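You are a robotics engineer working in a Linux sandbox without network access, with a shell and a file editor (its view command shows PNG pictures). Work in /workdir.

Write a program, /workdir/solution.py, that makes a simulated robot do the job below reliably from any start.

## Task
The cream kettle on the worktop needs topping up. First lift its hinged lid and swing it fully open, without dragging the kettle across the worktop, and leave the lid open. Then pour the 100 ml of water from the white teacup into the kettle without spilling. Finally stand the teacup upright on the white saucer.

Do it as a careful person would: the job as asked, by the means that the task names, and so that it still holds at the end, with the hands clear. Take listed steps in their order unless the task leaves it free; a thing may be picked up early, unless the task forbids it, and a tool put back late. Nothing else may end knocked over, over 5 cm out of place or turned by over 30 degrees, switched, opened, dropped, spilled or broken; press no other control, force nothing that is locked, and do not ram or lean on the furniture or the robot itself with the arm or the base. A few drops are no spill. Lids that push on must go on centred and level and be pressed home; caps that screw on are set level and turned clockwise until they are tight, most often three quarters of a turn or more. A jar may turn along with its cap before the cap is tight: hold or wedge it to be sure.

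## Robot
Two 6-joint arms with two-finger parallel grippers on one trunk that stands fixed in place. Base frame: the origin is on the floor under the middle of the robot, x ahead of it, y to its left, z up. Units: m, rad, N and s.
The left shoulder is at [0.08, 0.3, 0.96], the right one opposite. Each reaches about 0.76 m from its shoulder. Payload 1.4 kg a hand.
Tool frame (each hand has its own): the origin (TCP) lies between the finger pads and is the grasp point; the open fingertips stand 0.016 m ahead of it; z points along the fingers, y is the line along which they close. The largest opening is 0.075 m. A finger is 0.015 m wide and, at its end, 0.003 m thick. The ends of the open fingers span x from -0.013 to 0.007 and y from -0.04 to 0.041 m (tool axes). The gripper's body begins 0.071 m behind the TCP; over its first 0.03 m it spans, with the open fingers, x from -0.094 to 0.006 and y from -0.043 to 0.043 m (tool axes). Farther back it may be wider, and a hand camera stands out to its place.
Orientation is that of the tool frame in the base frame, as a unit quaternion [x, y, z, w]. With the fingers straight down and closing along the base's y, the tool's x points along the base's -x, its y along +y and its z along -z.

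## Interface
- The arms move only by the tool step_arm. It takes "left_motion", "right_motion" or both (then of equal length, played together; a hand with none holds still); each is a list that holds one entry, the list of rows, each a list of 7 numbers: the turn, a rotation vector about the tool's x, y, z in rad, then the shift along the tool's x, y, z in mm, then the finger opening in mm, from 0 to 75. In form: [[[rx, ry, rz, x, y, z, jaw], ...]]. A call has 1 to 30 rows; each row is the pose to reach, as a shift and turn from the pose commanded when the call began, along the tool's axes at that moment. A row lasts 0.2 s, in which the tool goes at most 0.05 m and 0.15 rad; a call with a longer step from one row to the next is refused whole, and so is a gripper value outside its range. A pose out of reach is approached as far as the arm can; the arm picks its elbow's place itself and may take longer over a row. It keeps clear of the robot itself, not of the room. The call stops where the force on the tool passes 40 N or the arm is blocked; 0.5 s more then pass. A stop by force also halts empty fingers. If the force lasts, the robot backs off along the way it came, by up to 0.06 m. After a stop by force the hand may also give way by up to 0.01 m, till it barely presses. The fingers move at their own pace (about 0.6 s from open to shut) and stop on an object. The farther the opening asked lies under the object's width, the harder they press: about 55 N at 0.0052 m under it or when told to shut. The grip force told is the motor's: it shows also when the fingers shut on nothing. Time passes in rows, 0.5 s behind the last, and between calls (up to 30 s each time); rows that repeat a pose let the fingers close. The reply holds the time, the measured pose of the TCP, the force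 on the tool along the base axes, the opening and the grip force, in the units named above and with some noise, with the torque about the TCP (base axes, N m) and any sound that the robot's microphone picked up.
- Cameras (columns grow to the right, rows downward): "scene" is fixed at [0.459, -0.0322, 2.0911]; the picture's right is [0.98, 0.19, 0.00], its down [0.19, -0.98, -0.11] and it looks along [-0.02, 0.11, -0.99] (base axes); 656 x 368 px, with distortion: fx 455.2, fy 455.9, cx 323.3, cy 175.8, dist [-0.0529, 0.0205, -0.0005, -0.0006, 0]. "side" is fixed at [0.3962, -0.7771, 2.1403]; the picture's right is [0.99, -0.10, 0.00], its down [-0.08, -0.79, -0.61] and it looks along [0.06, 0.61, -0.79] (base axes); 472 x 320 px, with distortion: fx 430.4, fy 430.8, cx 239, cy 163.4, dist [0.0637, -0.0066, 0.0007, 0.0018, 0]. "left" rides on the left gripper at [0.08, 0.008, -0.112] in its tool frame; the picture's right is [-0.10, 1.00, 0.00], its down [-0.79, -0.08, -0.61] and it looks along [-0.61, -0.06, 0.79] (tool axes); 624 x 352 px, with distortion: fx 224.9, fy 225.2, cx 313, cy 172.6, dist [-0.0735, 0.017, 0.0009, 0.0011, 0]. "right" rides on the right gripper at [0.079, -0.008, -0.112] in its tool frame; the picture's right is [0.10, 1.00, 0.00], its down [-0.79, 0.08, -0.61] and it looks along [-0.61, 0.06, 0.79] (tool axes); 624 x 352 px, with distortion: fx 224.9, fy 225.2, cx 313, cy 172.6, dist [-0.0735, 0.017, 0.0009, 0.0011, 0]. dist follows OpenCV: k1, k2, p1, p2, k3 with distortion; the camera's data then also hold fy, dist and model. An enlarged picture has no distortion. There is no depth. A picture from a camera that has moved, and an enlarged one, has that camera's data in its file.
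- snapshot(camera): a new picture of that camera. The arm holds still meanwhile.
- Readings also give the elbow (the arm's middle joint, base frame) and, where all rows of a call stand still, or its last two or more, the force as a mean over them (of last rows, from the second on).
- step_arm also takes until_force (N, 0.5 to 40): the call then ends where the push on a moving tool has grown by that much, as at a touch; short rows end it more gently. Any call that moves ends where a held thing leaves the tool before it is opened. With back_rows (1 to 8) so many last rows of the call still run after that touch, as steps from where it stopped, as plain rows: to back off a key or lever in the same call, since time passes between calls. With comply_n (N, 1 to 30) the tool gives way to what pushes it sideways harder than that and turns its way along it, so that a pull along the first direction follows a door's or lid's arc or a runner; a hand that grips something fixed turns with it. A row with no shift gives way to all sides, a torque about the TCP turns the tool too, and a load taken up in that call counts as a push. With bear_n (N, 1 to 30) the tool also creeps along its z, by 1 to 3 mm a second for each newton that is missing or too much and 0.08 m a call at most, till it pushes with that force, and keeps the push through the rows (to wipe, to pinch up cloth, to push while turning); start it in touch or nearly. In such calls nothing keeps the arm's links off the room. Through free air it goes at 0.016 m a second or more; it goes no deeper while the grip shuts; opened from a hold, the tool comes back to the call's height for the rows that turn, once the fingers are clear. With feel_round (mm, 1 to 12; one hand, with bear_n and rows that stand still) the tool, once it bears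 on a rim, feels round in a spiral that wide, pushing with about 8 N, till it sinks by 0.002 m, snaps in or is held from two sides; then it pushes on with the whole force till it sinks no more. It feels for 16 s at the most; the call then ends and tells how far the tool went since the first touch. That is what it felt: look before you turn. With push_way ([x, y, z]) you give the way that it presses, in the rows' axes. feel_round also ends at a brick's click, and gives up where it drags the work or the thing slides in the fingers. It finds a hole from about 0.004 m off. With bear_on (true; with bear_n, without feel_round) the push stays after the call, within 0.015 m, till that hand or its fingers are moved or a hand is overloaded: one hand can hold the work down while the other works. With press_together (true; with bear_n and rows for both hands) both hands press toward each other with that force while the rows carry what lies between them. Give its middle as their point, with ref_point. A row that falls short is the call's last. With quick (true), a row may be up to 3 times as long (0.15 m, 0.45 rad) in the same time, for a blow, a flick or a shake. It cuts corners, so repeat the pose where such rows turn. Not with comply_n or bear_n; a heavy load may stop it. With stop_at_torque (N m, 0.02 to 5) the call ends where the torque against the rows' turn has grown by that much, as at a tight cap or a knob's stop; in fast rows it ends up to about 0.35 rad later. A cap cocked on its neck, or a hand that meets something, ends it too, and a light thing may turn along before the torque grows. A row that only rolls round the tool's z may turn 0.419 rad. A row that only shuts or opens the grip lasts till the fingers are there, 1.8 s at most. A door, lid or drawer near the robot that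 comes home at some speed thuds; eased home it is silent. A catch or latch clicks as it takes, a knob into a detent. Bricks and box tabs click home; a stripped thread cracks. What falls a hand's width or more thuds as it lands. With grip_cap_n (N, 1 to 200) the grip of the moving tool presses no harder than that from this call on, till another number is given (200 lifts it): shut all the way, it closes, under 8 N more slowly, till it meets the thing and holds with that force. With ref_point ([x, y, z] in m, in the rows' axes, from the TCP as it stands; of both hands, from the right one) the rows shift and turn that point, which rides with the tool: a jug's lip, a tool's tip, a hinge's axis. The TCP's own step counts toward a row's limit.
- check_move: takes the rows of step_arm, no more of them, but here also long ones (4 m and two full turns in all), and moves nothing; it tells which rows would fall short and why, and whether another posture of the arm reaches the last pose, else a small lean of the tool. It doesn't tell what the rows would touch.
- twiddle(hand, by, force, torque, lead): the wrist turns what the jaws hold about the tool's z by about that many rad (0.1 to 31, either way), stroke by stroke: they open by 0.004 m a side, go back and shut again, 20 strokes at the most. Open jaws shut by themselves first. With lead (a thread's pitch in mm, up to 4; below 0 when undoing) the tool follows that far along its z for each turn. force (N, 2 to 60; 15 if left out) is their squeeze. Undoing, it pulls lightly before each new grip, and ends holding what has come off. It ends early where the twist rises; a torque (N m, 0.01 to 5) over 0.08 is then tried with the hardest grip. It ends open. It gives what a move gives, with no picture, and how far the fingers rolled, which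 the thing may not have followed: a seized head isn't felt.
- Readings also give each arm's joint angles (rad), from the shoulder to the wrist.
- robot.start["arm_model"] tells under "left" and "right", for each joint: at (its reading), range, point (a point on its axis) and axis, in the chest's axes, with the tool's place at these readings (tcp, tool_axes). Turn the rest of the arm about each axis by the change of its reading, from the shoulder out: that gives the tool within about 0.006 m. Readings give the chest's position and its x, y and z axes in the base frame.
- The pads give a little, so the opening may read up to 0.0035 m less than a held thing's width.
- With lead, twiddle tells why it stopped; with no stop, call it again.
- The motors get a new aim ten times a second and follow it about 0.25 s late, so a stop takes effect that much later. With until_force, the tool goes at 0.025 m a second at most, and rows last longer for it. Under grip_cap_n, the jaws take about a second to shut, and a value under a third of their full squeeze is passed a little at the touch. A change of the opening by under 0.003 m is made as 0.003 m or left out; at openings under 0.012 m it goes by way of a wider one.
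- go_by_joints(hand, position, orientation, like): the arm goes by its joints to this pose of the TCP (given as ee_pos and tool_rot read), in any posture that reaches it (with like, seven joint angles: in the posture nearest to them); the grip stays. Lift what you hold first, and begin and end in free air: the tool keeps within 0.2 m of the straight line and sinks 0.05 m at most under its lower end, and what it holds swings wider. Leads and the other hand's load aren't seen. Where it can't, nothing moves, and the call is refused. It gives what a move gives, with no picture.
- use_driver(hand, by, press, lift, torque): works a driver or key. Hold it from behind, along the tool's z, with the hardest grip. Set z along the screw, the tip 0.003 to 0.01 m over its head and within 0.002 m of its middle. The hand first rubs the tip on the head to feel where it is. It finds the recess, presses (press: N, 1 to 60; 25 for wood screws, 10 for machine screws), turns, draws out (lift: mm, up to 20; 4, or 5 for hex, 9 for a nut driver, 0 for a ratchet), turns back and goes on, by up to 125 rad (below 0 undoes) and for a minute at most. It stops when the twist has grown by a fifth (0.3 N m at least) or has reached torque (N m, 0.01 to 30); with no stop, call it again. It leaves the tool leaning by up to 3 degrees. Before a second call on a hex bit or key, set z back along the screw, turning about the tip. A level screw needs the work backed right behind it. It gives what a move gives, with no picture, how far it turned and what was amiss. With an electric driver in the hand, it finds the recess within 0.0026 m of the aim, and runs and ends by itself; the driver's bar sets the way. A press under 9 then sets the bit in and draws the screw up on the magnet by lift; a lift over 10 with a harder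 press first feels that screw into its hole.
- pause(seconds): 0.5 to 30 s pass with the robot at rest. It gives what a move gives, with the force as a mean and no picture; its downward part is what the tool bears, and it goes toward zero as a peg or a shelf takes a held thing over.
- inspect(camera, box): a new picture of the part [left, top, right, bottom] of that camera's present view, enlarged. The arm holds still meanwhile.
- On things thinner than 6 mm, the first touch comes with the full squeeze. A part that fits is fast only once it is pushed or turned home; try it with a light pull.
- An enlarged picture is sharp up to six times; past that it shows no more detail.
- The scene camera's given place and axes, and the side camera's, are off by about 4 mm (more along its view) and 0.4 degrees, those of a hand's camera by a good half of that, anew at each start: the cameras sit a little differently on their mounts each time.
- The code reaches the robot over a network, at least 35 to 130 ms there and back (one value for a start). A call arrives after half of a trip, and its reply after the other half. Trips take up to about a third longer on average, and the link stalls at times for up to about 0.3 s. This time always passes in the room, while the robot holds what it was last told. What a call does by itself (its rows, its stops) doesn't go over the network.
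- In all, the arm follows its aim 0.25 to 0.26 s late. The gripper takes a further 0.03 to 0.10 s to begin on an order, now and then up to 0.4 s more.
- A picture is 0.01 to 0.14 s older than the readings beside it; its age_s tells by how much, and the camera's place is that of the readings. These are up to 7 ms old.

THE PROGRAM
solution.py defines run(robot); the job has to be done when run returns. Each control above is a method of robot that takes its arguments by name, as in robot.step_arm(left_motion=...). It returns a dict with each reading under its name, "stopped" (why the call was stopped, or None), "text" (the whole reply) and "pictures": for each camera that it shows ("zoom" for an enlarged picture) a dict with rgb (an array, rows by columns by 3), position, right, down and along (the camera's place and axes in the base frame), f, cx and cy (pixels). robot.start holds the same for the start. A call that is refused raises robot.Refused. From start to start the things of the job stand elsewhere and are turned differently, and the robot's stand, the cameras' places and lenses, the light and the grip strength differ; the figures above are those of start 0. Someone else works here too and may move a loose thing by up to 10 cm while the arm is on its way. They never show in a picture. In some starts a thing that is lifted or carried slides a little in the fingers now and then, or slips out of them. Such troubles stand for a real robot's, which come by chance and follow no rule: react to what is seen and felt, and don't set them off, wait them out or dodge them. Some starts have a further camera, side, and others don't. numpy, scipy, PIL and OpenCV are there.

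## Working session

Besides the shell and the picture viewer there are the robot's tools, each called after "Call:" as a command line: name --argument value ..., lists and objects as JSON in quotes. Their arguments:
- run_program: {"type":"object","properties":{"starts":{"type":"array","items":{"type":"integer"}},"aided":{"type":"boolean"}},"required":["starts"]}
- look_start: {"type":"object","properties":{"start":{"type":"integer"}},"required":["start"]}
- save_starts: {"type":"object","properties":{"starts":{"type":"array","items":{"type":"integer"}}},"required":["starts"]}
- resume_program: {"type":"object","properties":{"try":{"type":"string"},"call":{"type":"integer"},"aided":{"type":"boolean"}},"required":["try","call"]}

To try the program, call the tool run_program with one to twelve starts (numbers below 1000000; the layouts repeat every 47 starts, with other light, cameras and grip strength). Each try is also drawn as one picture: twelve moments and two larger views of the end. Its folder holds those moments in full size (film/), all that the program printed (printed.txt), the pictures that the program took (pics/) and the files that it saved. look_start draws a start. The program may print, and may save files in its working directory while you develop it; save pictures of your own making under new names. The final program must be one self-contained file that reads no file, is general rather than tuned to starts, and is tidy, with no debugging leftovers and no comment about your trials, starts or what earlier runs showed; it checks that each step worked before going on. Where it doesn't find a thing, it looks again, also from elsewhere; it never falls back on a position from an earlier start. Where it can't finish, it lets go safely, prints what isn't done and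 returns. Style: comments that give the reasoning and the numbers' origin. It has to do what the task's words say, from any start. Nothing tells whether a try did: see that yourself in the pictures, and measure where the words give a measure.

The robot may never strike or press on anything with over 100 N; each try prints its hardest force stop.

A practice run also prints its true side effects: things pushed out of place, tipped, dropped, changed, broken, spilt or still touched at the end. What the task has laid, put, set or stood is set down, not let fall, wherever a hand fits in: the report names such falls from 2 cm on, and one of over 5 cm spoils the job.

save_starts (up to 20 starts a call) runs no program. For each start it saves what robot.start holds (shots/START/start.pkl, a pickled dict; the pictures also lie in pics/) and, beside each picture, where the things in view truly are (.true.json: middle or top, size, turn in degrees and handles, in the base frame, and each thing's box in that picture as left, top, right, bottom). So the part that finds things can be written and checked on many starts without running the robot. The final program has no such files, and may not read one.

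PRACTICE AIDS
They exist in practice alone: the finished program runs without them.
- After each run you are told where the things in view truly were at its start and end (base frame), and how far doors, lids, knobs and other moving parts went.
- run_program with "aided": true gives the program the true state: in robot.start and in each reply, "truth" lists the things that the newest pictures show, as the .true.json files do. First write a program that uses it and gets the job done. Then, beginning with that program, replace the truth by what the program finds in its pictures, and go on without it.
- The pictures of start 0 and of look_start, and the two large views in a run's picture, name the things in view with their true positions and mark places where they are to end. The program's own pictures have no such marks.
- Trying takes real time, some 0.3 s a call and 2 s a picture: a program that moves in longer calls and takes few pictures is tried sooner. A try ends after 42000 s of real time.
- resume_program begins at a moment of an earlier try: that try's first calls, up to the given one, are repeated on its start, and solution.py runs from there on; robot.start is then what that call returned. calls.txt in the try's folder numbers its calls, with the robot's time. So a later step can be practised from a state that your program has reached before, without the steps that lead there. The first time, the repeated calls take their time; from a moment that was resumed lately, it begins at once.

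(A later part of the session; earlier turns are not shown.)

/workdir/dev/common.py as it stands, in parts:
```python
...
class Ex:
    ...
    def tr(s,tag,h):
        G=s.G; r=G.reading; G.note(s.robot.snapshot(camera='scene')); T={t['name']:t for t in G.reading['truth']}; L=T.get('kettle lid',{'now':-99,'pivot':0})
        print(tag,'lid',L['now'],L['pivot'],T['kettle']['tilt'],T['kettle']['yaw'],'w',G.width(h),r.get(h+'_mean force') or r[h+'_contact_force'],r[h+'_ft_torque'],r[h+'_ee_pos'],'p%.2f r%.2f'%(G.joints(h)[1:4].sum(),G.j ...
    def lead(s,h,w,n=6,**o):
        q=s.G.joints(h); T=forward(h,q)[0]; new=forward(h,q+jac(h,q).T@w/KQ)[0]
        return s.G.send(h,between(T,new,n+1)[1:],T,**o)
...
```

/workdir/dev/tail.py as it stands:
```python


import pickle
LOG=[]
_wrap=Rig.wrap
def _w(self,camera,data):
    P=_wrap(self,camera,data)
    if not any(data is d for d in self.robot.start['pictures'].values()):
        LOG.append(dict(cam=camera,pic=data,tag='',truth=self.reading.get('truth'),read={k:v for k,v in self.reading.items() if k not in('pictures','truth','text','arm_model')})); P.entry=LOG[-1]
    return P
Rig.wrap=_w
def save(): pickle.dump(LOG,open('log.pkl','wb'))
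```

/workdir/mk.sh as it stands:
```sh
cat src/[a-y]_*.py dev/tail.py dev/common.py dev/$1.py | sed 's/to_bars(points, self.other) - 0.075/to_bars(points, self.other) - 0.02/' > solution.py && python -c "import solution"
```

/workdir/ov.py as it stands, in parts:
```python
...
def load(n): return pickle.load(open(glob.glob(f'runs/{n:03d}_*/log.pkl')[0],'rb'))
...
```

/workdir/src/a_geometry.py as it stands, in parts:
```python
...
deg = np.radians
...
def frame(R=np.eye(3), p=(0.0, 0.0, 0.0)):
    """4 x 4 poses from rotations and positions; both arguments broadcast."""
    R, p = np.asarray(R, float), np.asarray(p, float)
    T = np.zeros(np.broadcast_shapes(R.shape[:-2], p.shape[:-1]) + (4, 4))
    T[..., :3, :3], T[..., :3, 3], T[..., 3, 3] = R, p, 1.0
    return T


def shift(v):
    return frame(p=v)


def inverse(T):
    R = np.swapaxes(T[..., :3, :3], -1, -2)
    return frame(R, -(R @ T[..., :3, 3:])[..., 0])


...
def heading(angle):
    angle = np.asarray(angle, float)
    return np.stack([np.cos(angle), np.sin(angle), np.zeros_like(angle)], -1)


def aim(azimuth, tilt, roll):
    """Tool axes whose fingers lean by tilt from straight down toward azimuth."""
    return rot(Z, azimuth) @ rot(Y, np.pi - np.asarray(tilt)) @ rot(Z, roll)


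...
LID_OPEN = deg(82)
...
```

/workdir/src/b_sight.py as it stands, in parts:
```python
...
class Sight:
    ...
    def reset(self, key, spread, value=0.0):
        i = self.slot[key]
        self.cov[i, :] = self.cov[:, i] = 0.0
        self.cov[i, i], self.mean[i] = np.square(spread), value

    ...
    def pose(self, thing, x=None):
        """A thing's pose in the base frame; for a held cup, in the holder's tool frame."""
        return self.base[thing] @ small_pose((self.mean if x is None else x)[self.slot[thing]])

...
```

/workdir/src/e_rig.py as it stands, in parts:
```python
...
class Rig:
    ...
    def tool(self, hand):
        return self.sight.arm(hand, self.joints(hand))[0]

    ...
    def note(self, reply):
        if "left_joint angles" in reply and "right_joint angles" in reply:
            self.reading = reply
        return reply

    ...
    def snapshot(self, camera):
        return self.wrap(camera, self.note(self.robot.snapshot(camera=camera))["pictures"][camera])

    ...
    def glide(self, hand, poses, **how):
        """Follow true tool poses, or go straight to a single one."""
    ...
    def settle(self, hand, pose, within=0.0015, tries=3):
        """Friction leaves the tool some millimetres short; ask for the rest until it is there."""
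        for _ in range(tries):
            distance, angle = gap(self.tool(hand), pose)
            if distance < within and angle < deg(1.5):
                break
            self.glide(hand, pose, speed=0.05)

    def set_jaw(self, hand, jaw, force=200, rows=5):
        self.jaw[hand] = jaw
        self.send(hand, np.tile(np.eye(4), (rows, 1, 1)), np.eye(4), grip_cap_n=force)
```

Call:
resume_program --try "runs/020_start33" --call 38 --aided true

```text
start 33: the program ran to its end; ended at 87 s after 38 calls; force stops 0; side effects: kettle is still touched; picture: runs/024_start33/film.png
truly, at the start (base frame, m): kettle lid middle [0.535, 0.001, 1.109], turned to -0.0 degrees (shut 0.0, open 82.0); teacup middle [0.469, 0.263, 0.941], turned -171.0 degrees; kettle middle [0.561, -0.009, 1.008], turned -21.0 degrees; saucer middle [0.519, -0.363, 0.92], turned 1.0 degrees; dishwasher start button middle [0.4, -0.17, 0.771], slid to -0.0 (shut 0.0, open 0.002); dishwasher power button middle [0.4, 0.17, 0.771], slid to -0.0 (shut 0.0, open 0.002); dishwasher program dial middle [0.391, 0.11, 0.777], turned to 0.0 degrees (shut 0.0, open 240.0); kettle switch middle [0.548, -0.108, 0.932], turned to -0.0 degrees (shut 0.0, open 14.0); top right waiters' station drawer middle [0.626, -0.472, 0.788], slid to 0.0 (shut 0.0, open 0.475); kettle base middle [0.728, -0.304, 0.921], turned -90.0 degrees; second right waiters' station drawer middle [0.626, -0.472, 0.642], slid to 0.0 (shut 0.0, open 0.475)
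truly, at the end (base frame, m): kettle lid middle [0.536, 0.001, 1.112], turned to 2.9 degrees (shut 0.0, open 82.0); teacup middle [0.469, 0.263, 0.941], turned -171.0 degrees; kettle middle [0.561, -0.01, 1.008], turned -22.0 degrees; saucer middle [0.519, -0.363, 0.92], turned 1.0 degrees; kettle switch middle [0.547, -0.109, 0.932], turned to 0.0 degrees (shut 0.0, open 14.0); lid middle [0.898, 0.15, 1.12], turned -90.0 degrees; water bottle middle [0.898, 0.15, 1.016], turned -90.0 degrees; kettle base middle [0.728, -0.304, 0.921], turned -90.0 degrees; dishwasher tablet middle [0.908, -0.014, 0.925], turned 180.0 degrees; ramekin middle [0.908, 0.0, 0.933], turned 180.0 degrees; dishwasher tablet middle [0.908, 0.014, 0.925], turned 180.0 degrees
truly, parts that move: kettle lid turns from 0 (shut) to 82 (open) degrees: -0 at the start, -0 to 73.1 on the way, 2.9 at the end; dishwasher start button slides from 0 (shut) to 2 (open) mm: -0 at the start, -0 to -0 on the way, -0 at the end; dishwasher power button slides from 0 (shut) to 2 (open) mm: -0 at the start, -0 to -0 on the way, -0 at the end; dishwasher program dial turns from 0 (shut) to 240 (open) degrees: 0 at the start, 0 to 0 on the way, 0 at the end; kettle switch turns from 0 (shut) to 14 (open) degrees: -0 at the start, -0 to -0 on the way, 0 at the end; top right waiters' station drawer slides from 0 (shut) to 475 (open) mm: 0 at the start, 0 to 0 on the way, 0 at the end; second right waiters' station drawer slides from 0 (shut) to 475 (open) mm: 0 at the start, 0 to 0 on the way, 0 at the end
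 0.0008, 1.1381] p1.74 r0.03  
[ 0.002 -0.003  0.003 -0.02   0.006  0.015] 0.777343084240193
(8, [1.0, 1.0, 4.0]) lid 5.0 [0.589, -0.021, 1.109] 0 -22.0 w 0.0226 [2.34, 1.06, 2.57] [-0.11, 0.01, -0.11] [0.5261, 0.0009, 1.1382] p1.74 r0.03  
[ 0.002 -0.003  0.003 -0.02   0.006  0.015] 0.777343084240193
(16, [1.0, 1.0, 5.0]) lid 11.7 [0.589, -0.022, 1.109] 0 -22.0 w 0.0226 [-5.4, -1.1, -3.1] [-0.01, -0.19, 0.08] [0.5299, -0.0012, 1.1462] p1.75 r0.14  
[-0.     0.01  -0.028  0.012 -0.001  0.024] 0.7419359895805204
(28, [2.0, 1.0, 3.0]) lid 23.9 [0.589, -0.022, 1.109] 0 -22.0 w 0.0226 [-7.9, -2.5, -4.6] [0.0, -0.23, 0.04] [0.5384, -0.0045, 1.1595] p1.77 r0.33  
[-0.     0.018 -0.04   0.025 -0.002  0.017] 0.6845661419251381
(40, [3.0, 2.0, 3.0]) lid 35.6 [0.589, -0.022, 1.109] 0 -22.0 w 0.0226 [-11.1, -2.7, -5.0] [-0.01, -0.22, 0.12] [0.5494, -0.0093, 1.1702] p1.80 r0.51  
[ 0.001  0.021 -0.041  0.013 -0.     0.024] 0.4952274690476428
(52, [4.0, 0.0, 1.0]) lid 48.3 [0.589, -0.022, 1.109] 0 -22.0 w 0.0226 [-1.0, -1.5, 0.3] [-0.02, -0.17, -0.03] [0.5621, -0.0141, 1.1796] p1.80 r0.72  
[-0.001  0.023 -0.045  0.022  0.005  0.01 ] 0.2799274133047276
(64, [3.0, 2.0, 2.0]) lid 60.3 [0.589, -0.022, 1.109] 0 -22.0 w 0.0226 [-12.3, -2.7, -6.1] [0.22, -0.26, -0.1] [0.5768, -0.0198, 1.184] p1.82 r0.92  
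[ 0.002  0.031 -0.064  0.027  0.01   0.011] -0.009248362398409593
(72, [5.0, 1.0, 1.0]) lid 67.3 [0.589, -0.021, 1.109] 0 -22.0 w 0.0226 [-3.7, -2.3, -0.5] [0.06, -0.21, 0.01] [0.5845, -0.0233, 1.1848] p1.81 r1.04  
[-0.     0.041 -0.076  0.036  0.007  0.025] -0.27954762134604194
(78, [12.0, -1.0, 1.0]) lid 68.5 [0.589, -0.021, 1.109] 0 -22.0 w 0.0226 [-4.4, -1.0, 0.4] [0.08, -0.19, 0.03] [0.5856, -0.0241, 1.1848] p1.80 r1.07  
[-0.009  0.049 -0.062  0.009 -0.013  0.109] -0.3150588695836847
(82, [11.0, -0.0, -0.0]) lid 73.1 [0.589, -0.021, 1.109] 0 -22.0 w 0.0226 [5.1, 1.4, 2.2] [-0.57, 0.23, 0.14] [0.5911, -0.0259, 1.1855] p1.77 r1.17  
[-0.007  0.049 -0.065  0.036 -0.023  0.08 ] -0.33453464950426826
(86, [15.0, -2.0, -1.0]) lid 73.1 [0.589, -0.021, 1.109] 0 -22.0 w 0.0226 [1.9, 0.1, 1.4] [-0.14, 0.06, 0.02] [0.5914, -0.0261, 1.1851] p1.77 r1.17  
[-0.013  0.066 -0.071  0.017 -0.039  0.153] -0.3505396986277396
let go lid 2.9 [0.589, -0.021, 1.109] 0 -22.0 w 0.0445 [-0.26, -0.11, 0.74] [0.01, 0.02, -0.02] [0.5907, -0.0262, 1.1832] p1.79 r1.17  
p lid 2.9 [0.589, -0.021, 1.109] 0 -22.0 w 0.0445 [-0.19, -0.13, 0.81] [0.03, 0.01, -0.05] [0.5907, -0.0261, 1.1829] p1.79 r1.17
```

```bash
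cd /workdir && grep -n "" runs/024_start33/calls.txt | sed -n 56,66p; cat > dev/ex10.py <<'E'
def run(robot):
  try:
    E=Ex(robot); G=E.G; G.jaw={'left':0.0,'right':0.0}; h='left'
    print(E.lead('left',np.r_[6*Z,0,0,0])); E.tr('unpress',h)
    T=G.tool(h); x=heading(deg(-21))
    G.glide(h,shift(.06*Z)@T,speed=.06); E.tr('up',h)
    G.glide(h,shift(.05*x)@G.tool(h),speed=.04); a0=E.tr('fwd',h)
    G.glide(h,shift(.013*x)@G.tool(h),speed=.04); E.tr('fwd',h); G.snapshot('side')
    G.set_jaw('right',0.06); E.tr('let go',h)
    G.glide('right',G.tool('right')@shift([0,0,-.09]),speed=.06); E.tr('away',h)
    for k in range(9):
        G.glide(h,shift(.006*x)@G.tool(h),speed=.02); a=E.tr(k,h)
        if a>81.5: break
    G.snapshot('side'); G.snapshot('left')
    for k in range(3):
        G.glide(h,shift(-.008*x)@G.tool(h),speed=.02); a=E.tr(k,h)
    G.note(robot.pause(seconds=4)); E.tr('p',h);G.snapshot('side')
  finally: save()
E
sh mk.sh ex10
```

```text
56:56 70.2 s snapshot
57:57 71.8 s step_arm
58:58 71.9 s snapshot
59:59 73.5 s step_arm
60:60 73.5 s snapshot
61:61 75.1 s step_arm
62:62 75.1 s snapshot
63:63 76.7 s step_arm
64:64 76.8 s snapshot
65:65 77.7 s step_arm
66:66 77.8 s snapshot
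```

Call:
resume_program --try "runs/024_start33" --call 62 --aided true

```text
start 33: the program ran to its end; ended at 108 s after 34 calls; force stops 0; side effects: none; picture: runs/025_start33/film.png
truly, at the start (base frame, m): kettle lid middle [0.535, 0.001, 1.109], turned to -0.0 degrees (shut 0.0, open 82.0); teacup middle [0.469, 0.263, 0.941], turned -171.0 degrees; kettle middle [0.561, -0.009, 1.008], turned -21.0 degrees; saucer middle [0.519, -0.363, 0.92], turned 1.0 degrees; dishwasher start button middle [0.4, -0.17, 0.771], slid to -0.0 (shut 0.0, open 0.002); dishwasher power button middle [0.4, 0.17, 0.771], slid to -0.0 (shut 0.0, open 0.002); dishwasher program dial middle [0.391, 0.11, 0.777], turned to 0.0 degrees (shut 0.0, open 240.0); kettle switch middle [0.548, -0.108, 0.932], turned to -0.0 degrees (shut 0.0, open 14.0); top right waiters' station drawer middle [0.626, -0.472, 0.788], slid to 0.0 (shut 0.0, open 0.475); kettle base middle [0.728, -0.304, 0.921], turned -90.0 degrees; second right waiters' station drawer middle [0.626, -0.472, 0.642], slid to 0.0 (shut 0.0, open 0.475)
truly, at the end (base frame, m): kettle lid middle [0.582, -0.018, 1.166], turned to 82.0 degrees (shut 0.0, open 82.0); teacup middle [0.469, 0.263, 0.941], turned -171.0 degrees; kettle middle [0.561, -0.01, 1.008], turned -22.0 degrees; saucer middle [0.519, -0.363, 0.92], turned 1.0 degrees; kettle switch middle [0.547, -0.109, 0.932], turned to 0.0 degrees (shut 0.0, open 14.0); kettle base middle [0.728, -0.304, 0.921], turned -90.0 degrees; lid middle [0.898, 0.15, 1.12], turned -90.0 degrees; water bottle middle [0.898, 0.15, 1.016], turned -90.0 degrees; ramekin middle [0.908, 0.0, 0.933], turned 180.0 degrees; dishwasher tablet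 middle [0.908, 0.014, 0.925], turned 180.0 degrees; dishwasher tablet middle [0.908, -0.014, 0.925], turned 180.0 degrees
truly, parts that move: kettle lid turns from 0 (shut) to 82 (open) degrees: -0 at the start, -0 to 82 on the way, 82 at the end; dishwasher start button slides from 0 (shut) to 2 (open) mm: -0 at the start, -0 to -0 on the way, -0 at the end; dishwasher power button slides from 0 (shut) to 2 (open) mm: -0 at the start, -0 to -0 on the way, -0 at the end; dishwasher program dial turns from 0 (shut) to 240 (open) degrees: 0 at the start, 0 to 0 on the way, 0 at the end; kettle switch turns from 0 (shut) to 14 (open) degrees: -0 at the start, -0 to -0 on the way, 0 at the end; top right waiters' station drawer slides from 0 (shut) to 475 (open) mm: 0 at the start, 0 to 0 on the way, 0 at the end; second right waiters' station drawer slides from 0 (shut) to 475 (open) mm: 0 at the start, 0 to 0 on the way, 0 at the end
None
unpress lid 60.3 [0.589, -0.022, 1.109] 0 -22.0 w 0.0 [-3.5, 1.2, -1.0] [-0.03, -0.1, 0.0] [0.4745, 0.0294, 1.1209] p1.84 r0.00  
up lid 60.3 [0.589, -0.022, 1.109] 0 -22.0 w 0.0 [-4.1, 2.9, -4.1] [-0.02, -0.09, -0.02] [0.4742, 0.0298, 1.1663] p1.89 r0.00  
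fwd lid 60.4 [0.589, -0.022, 1.109] 0 -22.0 w 0.0 [-4.9, 1.5, -3.7] [-0.08, -0.05, 0.03] [0.5197, 0.0098, 1.1677] p1.89 r-0.00  
fwd lid 60.4 [0.589, -0.022, 1.109] 0 -22.0 w 0.0 [-7.5, 3.5, -5.6] [-0.02, -0.04, 0.05] [0.5321, 0.0051, 1.1668] p1.89 r-0.00  
let go lid 57.3 [0.589, -0.022, 1.109] 0 -22.0 w 0.0 [-5.14, 1.92, -3.44] [-0.04, -0.11, 0.06] [0.5321, 0.0052, 1.1671] p1.89 r-0.00  
away lid 57.4 [0.589, -0.022, 1.109] 0 -22.0 w 0.0 [-5.2, 2.4, -3.8] [-0.07, -0.07, 0.07] [0.5322, 0.0053, 1.1672] p1.89 r-0.00  
0 lid 60.0 [0.589, -0.022, 1.109] 0 -22.0 w 0.0 [-4.0, 1.7, -3.5] [-0.06, -0.05, 0.03] [0.5367, 0.0032, 1.167] p1.89 r-0.00  
1 lid 63.7 [0.589, -0.022, 1.109] 0 -22.0 w 0.0 [-8.6, 3.7, -7.5] [-0.04, -0.04, -0.03] [0.543, -0.0, 1.1655] p1.90 r-0.00  
2 lid 69.4 [0.589, -0.022, 1.109] 0 -22.0 w 0.0 [-9.1, 4.7, -6.2] [-0.07, -0.06, 0.03] [0.5482, -0.002, 1.1666] p1.90 r-0.00  
3 lid 75.9 [0.589, -0.022, 1.109] 0 -22.0 w 0.0 [-3.0, 1.2, -3.3] [-0.06, 0.02, 0.03] [0.5538, -0.0039, 1.1683] p1.89 r-0.00  
4 lid 82.0 [0.589, -0.022, 1.109] 0 -22.0 w 0.0 [-6.8, 3.6, -4.4] [-0.05, -0.06, 0.05] [0.5599, -0.0063, 1.1669] p1.89 r-0.00  
0 lid 82.0 [0.589, -0.022, 1.109] 0 -22.0 w 0.0 [6.2, -2.7, 4.3] [0.03, 0.04, 0.01] [0.5568, -0.0047, 1.1568] p1.92 r-0.00  
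1 lid 82.0 [0.589, -0.022, 1.109] 0 -22.0 w 0.0 [6.4, -3.3, 4.3] [0.01, 0.08, -0.01] [0.5488, -0.0015, 1.1571] p1.92 r-0.00  
2 lid 82.0 [0.589, -0.022, 1.109] 0 -22.0 w 0.0 [6.9, -3.9, 5.1] [0.01, 0.09, -0.03] [0.5417, 0.0024, 1.1569] p1.92 r-0.00  
p lid 82.0 [0.589, -0.022, 1.109] 0 -22.0 w 0.0 [5.04, -2.7, 3.17] [0.03, 0.09, 0.0] [0.5416, 0.0023, 1.1567] p1.92 r-0.00
```

```bash
cd /workdir && python - <<'E'
import pickle
L=pickle.load(open('runs/025_start33/log.pkl','rb'))
print([(i,e['cam']) for i,e in enumerate(L)])
E
ls runs/025_start33 runs/025_start33/pics | head -40; ls runs/020_start33
```

```text
[(0, 'side'), (1, 'side'), (2, 'left'), (3, 'side')]
runs/025_start33:
calls.txt
film
film.png
log.pkl
pics
printed.txt
solution.py

runs/025_start33/pics:
076_scene.json
076_scene.png
078_scene.json
078_scene.png
080_scene.json
080_scene.png
082_scene.json
082_scene.png
084_scene.json
084_scene.png
085_side.json
085_side.png
087_scene.json
087_scene.png
089_scene.json
089_scene.png
091_scene.json
091_scene.png
093_scene.json
093_scene.png
095_scene.json
095_scene.png
097_scene.json
097_scene.png
099_scene.json
099_scene.png
100_side.json
100_side.png
101_left.json
101_left.png
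calls.txt
film
film.png
log.pkl
pics
printed.txt
solution.py
state.pkl
```

View /workdir/runs/025_start33/film.png

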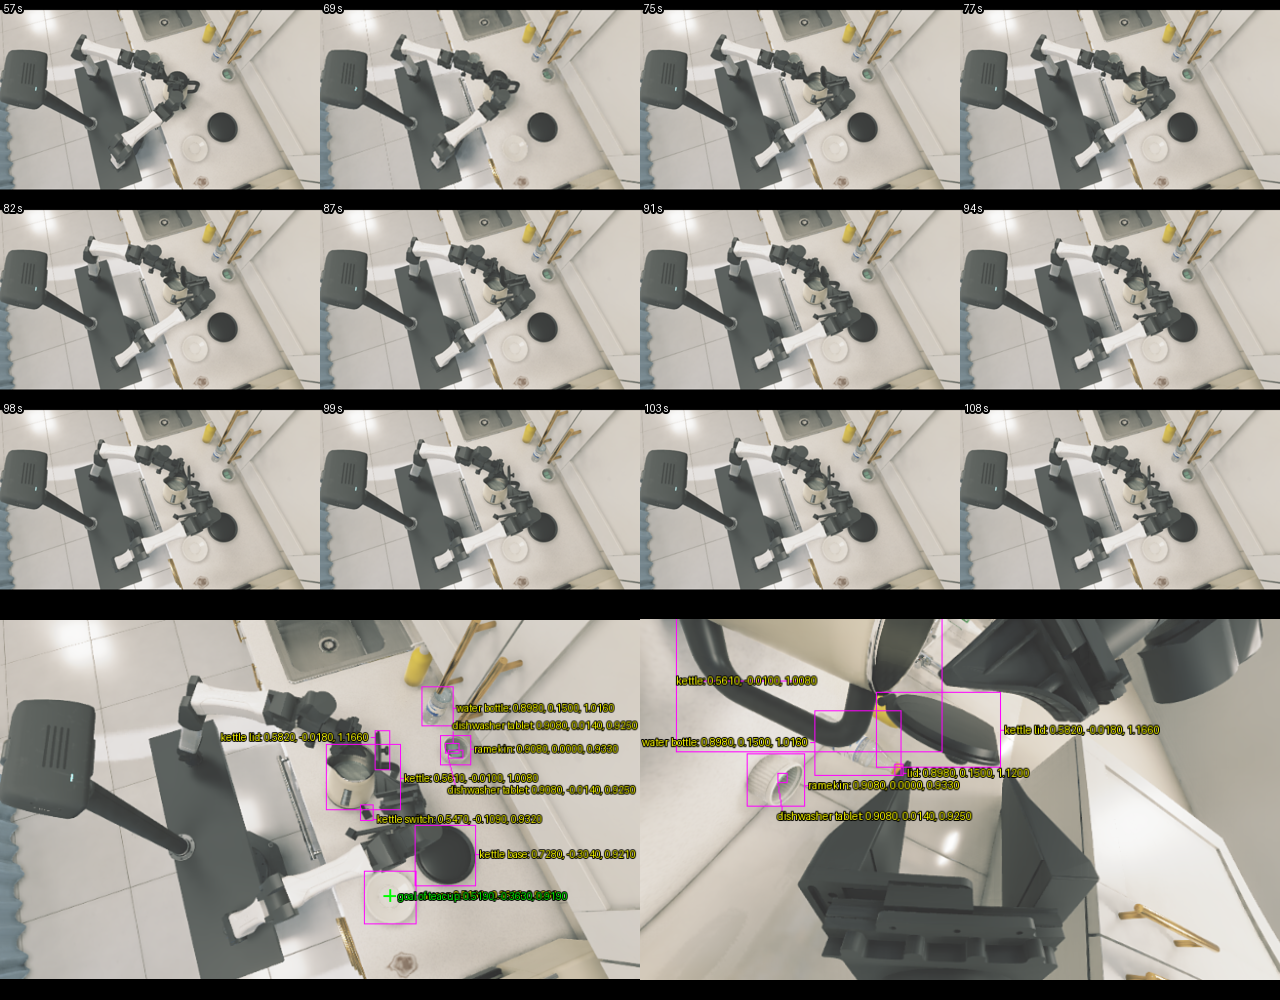

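```bash
cd /workdir && tail -2 runs/025_start33/calls.txt; cat >> dev/common.py <<'E'
    def load(s,run):
        import glob
        s.S.mean,s.S.cov,s.S.base,s.edge,s.G.jaw=pickle.load(open(glob.glob('/workdir/runs/%03d_*/state.pkl'%run)[0],'rb'))
E
cat > dev/ex11.py <<'E'
def run(robot):
  try:
    E=Ex(robot); G,S=E.G,E.S; E.load(20); G.jaw={'left':0.0,'right':0.06}; h='left'; S.reset('lid',1e-3,LID_OPEN)
    K=S.pose('kettle')
    for x,y in ((-.07,0),(-.08,0),(-.09,0),(-.062,.015),(-.066,-.014),(-.05,.028),(-.046,0),(-.035,0),(-.052,-.04)):
        g=K@frame(aim(deg(-15),deg(50),0),[x,y,0.208])@shift([-0.006,0,-0.016])
        G.glide(h,g,speed=.05); G.settle(h,g); p0=(inverse(K)@G.tool(h)@[0.006,0,0.016,1])[:3]
        G.glide(h,shift([0,0,-.03])@G.tool(h),speed=.02); print((x,y),p0,(inverse(K)@G.tool(h)@[0.006,0,0.016,1])[:3])
        G.glide(h,shift([0,0,.035])@G.tool(h),speed=.04)
    E.tr('end',h); G.glide(h,K@frame(aim(deg(-15),deg(60),0),[-.1,0,0.3])); G.snapshot('left')
    G.note(robot.inspect(camera='scene',box=[300,130,420,230]))
  finally: save()
E
sh mk.sh ex11
```

```text
95 107.8 s snapshot
96 107.9 s snapshot
```

Call:
resume_program --try "runs/025_start33" --call 96 --aided true

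```text
start 33: the program ran to its end; ended at 194 s after 47 calls; force stops 0; side effects: none; picture: runs/026_start33/film.png
truly, at the start (base frame, m): kettle lid middle [0.535, 0.001, 1.109], turned to -0.0 degrees (shut 0.0, open 82.0); teacup middle [0.469, 0.263, 0.941], turned -171.0 degrees; kettle middle [0.561, -0.009, 1.008], turned -21.0 degrees; saucer middle [0.519, -0.363, 0.92], turned 1.0 degrees; dishwasher start button middle [0.4, -0.17, 0.771], slid to -0.0 (shut 0.0, open 0.002); dishwasher power button middle [0.4, 0.17, 0.771], slid to -0.0 (shut 0.0, open 0.002); dishwasher program dial middle [0.391, 0.11, 0.777], turned to 0.0 degrees (shut 0.0, open 240.0); kettle switch middle [0.548, -0.108, 0.932], turned to -0.0 degrees (shut 0.0, open 14.0); top right waiters' station drawer middle [0.626, -0.472, 0.788], slid to 0.0 (shut 0.0, open 0.475); kettle base middle [0.728, -0.304, 0.921], turned -90.0 degrees; second right waiters' station drawer middle [0.626, -0.472, 0.642], slid to 0.0 (shut 0.0, open 0.475)
truly, at the end (base frame, m): kettle lid middle [0.581, -0.018, 1.166], turned to 81.9 degrees (shut 0.0, open 82.0); teacup middle [0.469, 0.263, 0.941], turned -171.0 degrees; kettle middle [0.561, -0.01, 1.008], turned -22.0 degrees; saucer middle [0.519, -0.363, 0.92], turned 1.0 degrees; kettle switch middle [0.547, -0.109, 0.932], turned to 0.0 degrees (shut 0.0, open 14.0); kettle base middle [0.728, -0.304, 0.921], turned -90.0 degrees; lid middle [0.898, 0.15, 1.12], turned -90.0 degrees; dishwasher program dial middle [0.391, 0.11, 0.777], turned to 0.0 degrees (shut 0.0, open 240.0)
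truly, parts that move: kettle lid turns from 0 (shut) to 82 (open) degrees: -0 at the start, -0 to 82 on the way, 81.9 at the end; dishwasher start button slides from 0 (shut) to 2 (open) mm: -0 at the start, -0 to -0 on the way, -0 at the end; dishwasher power button slides from 0 (shut) to 2 (open) mm: -0 at the start, -0 to -0 on the way, -0 at the end; dishwasher program dial turns from 0 (shut) to 240 (open) degrees: 0 at the start, 0 to 0 on the way, 0 at the end; kettle switch turns from 0 (shut) to 14 (open) degrees: -0 at the start, -0 to -0 on the way, 0 at the end; top right waiters' station drawer slides from 0 (shut) to 475 (open) mm: 0 at the start, 0 to 0 on the way, 0 at the end; second right waiters' station drawer slides from 0 (shut) to 475 (open) mm: 0 at the start, 0 to 0 on the way, 0 at the end
(-0.07, 0) [-0.072  0.     0.21 ] [-0.063 -0.001  0.191]
(-0.08, 0) [-0.08   0.     0.208] [-0.081  0.     0.193]
(-0.09, 0) [-0.09  -0.     0.208] [-0.09  -0.     0.177]
(-0.062, 0.015) [-0.062  0.015  0.208] [-0.056  0.014  0.192]
(-0.066, -0.014) [-0.066 -0.015  0.208] [-0.061 -0.015  0.192]
(-0.05, 0.028) [-0.049  0.029  0.208] [-0.04   0.026  0.191]
(-0.046, 0) [-0.045  0.     0.203] [-0.041 -0.002  0.185]
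(-0.035, 0) [-0.035 -0.001  0.209] [-0.031 -0.002  0.177]
(-0.052, -0.04) [-0.052 -0.039  0.209] [-0.053 -0.039  0.179]
end lid 81.9 [0.589, -0.022, 1.109] 0 -22.0 w 0.0 [-4.2, 2.9, -3.7] [-0.02, -0.07, 0.01] [0.4596, -0.0081, 1.1519] p2.21 r0.04
```

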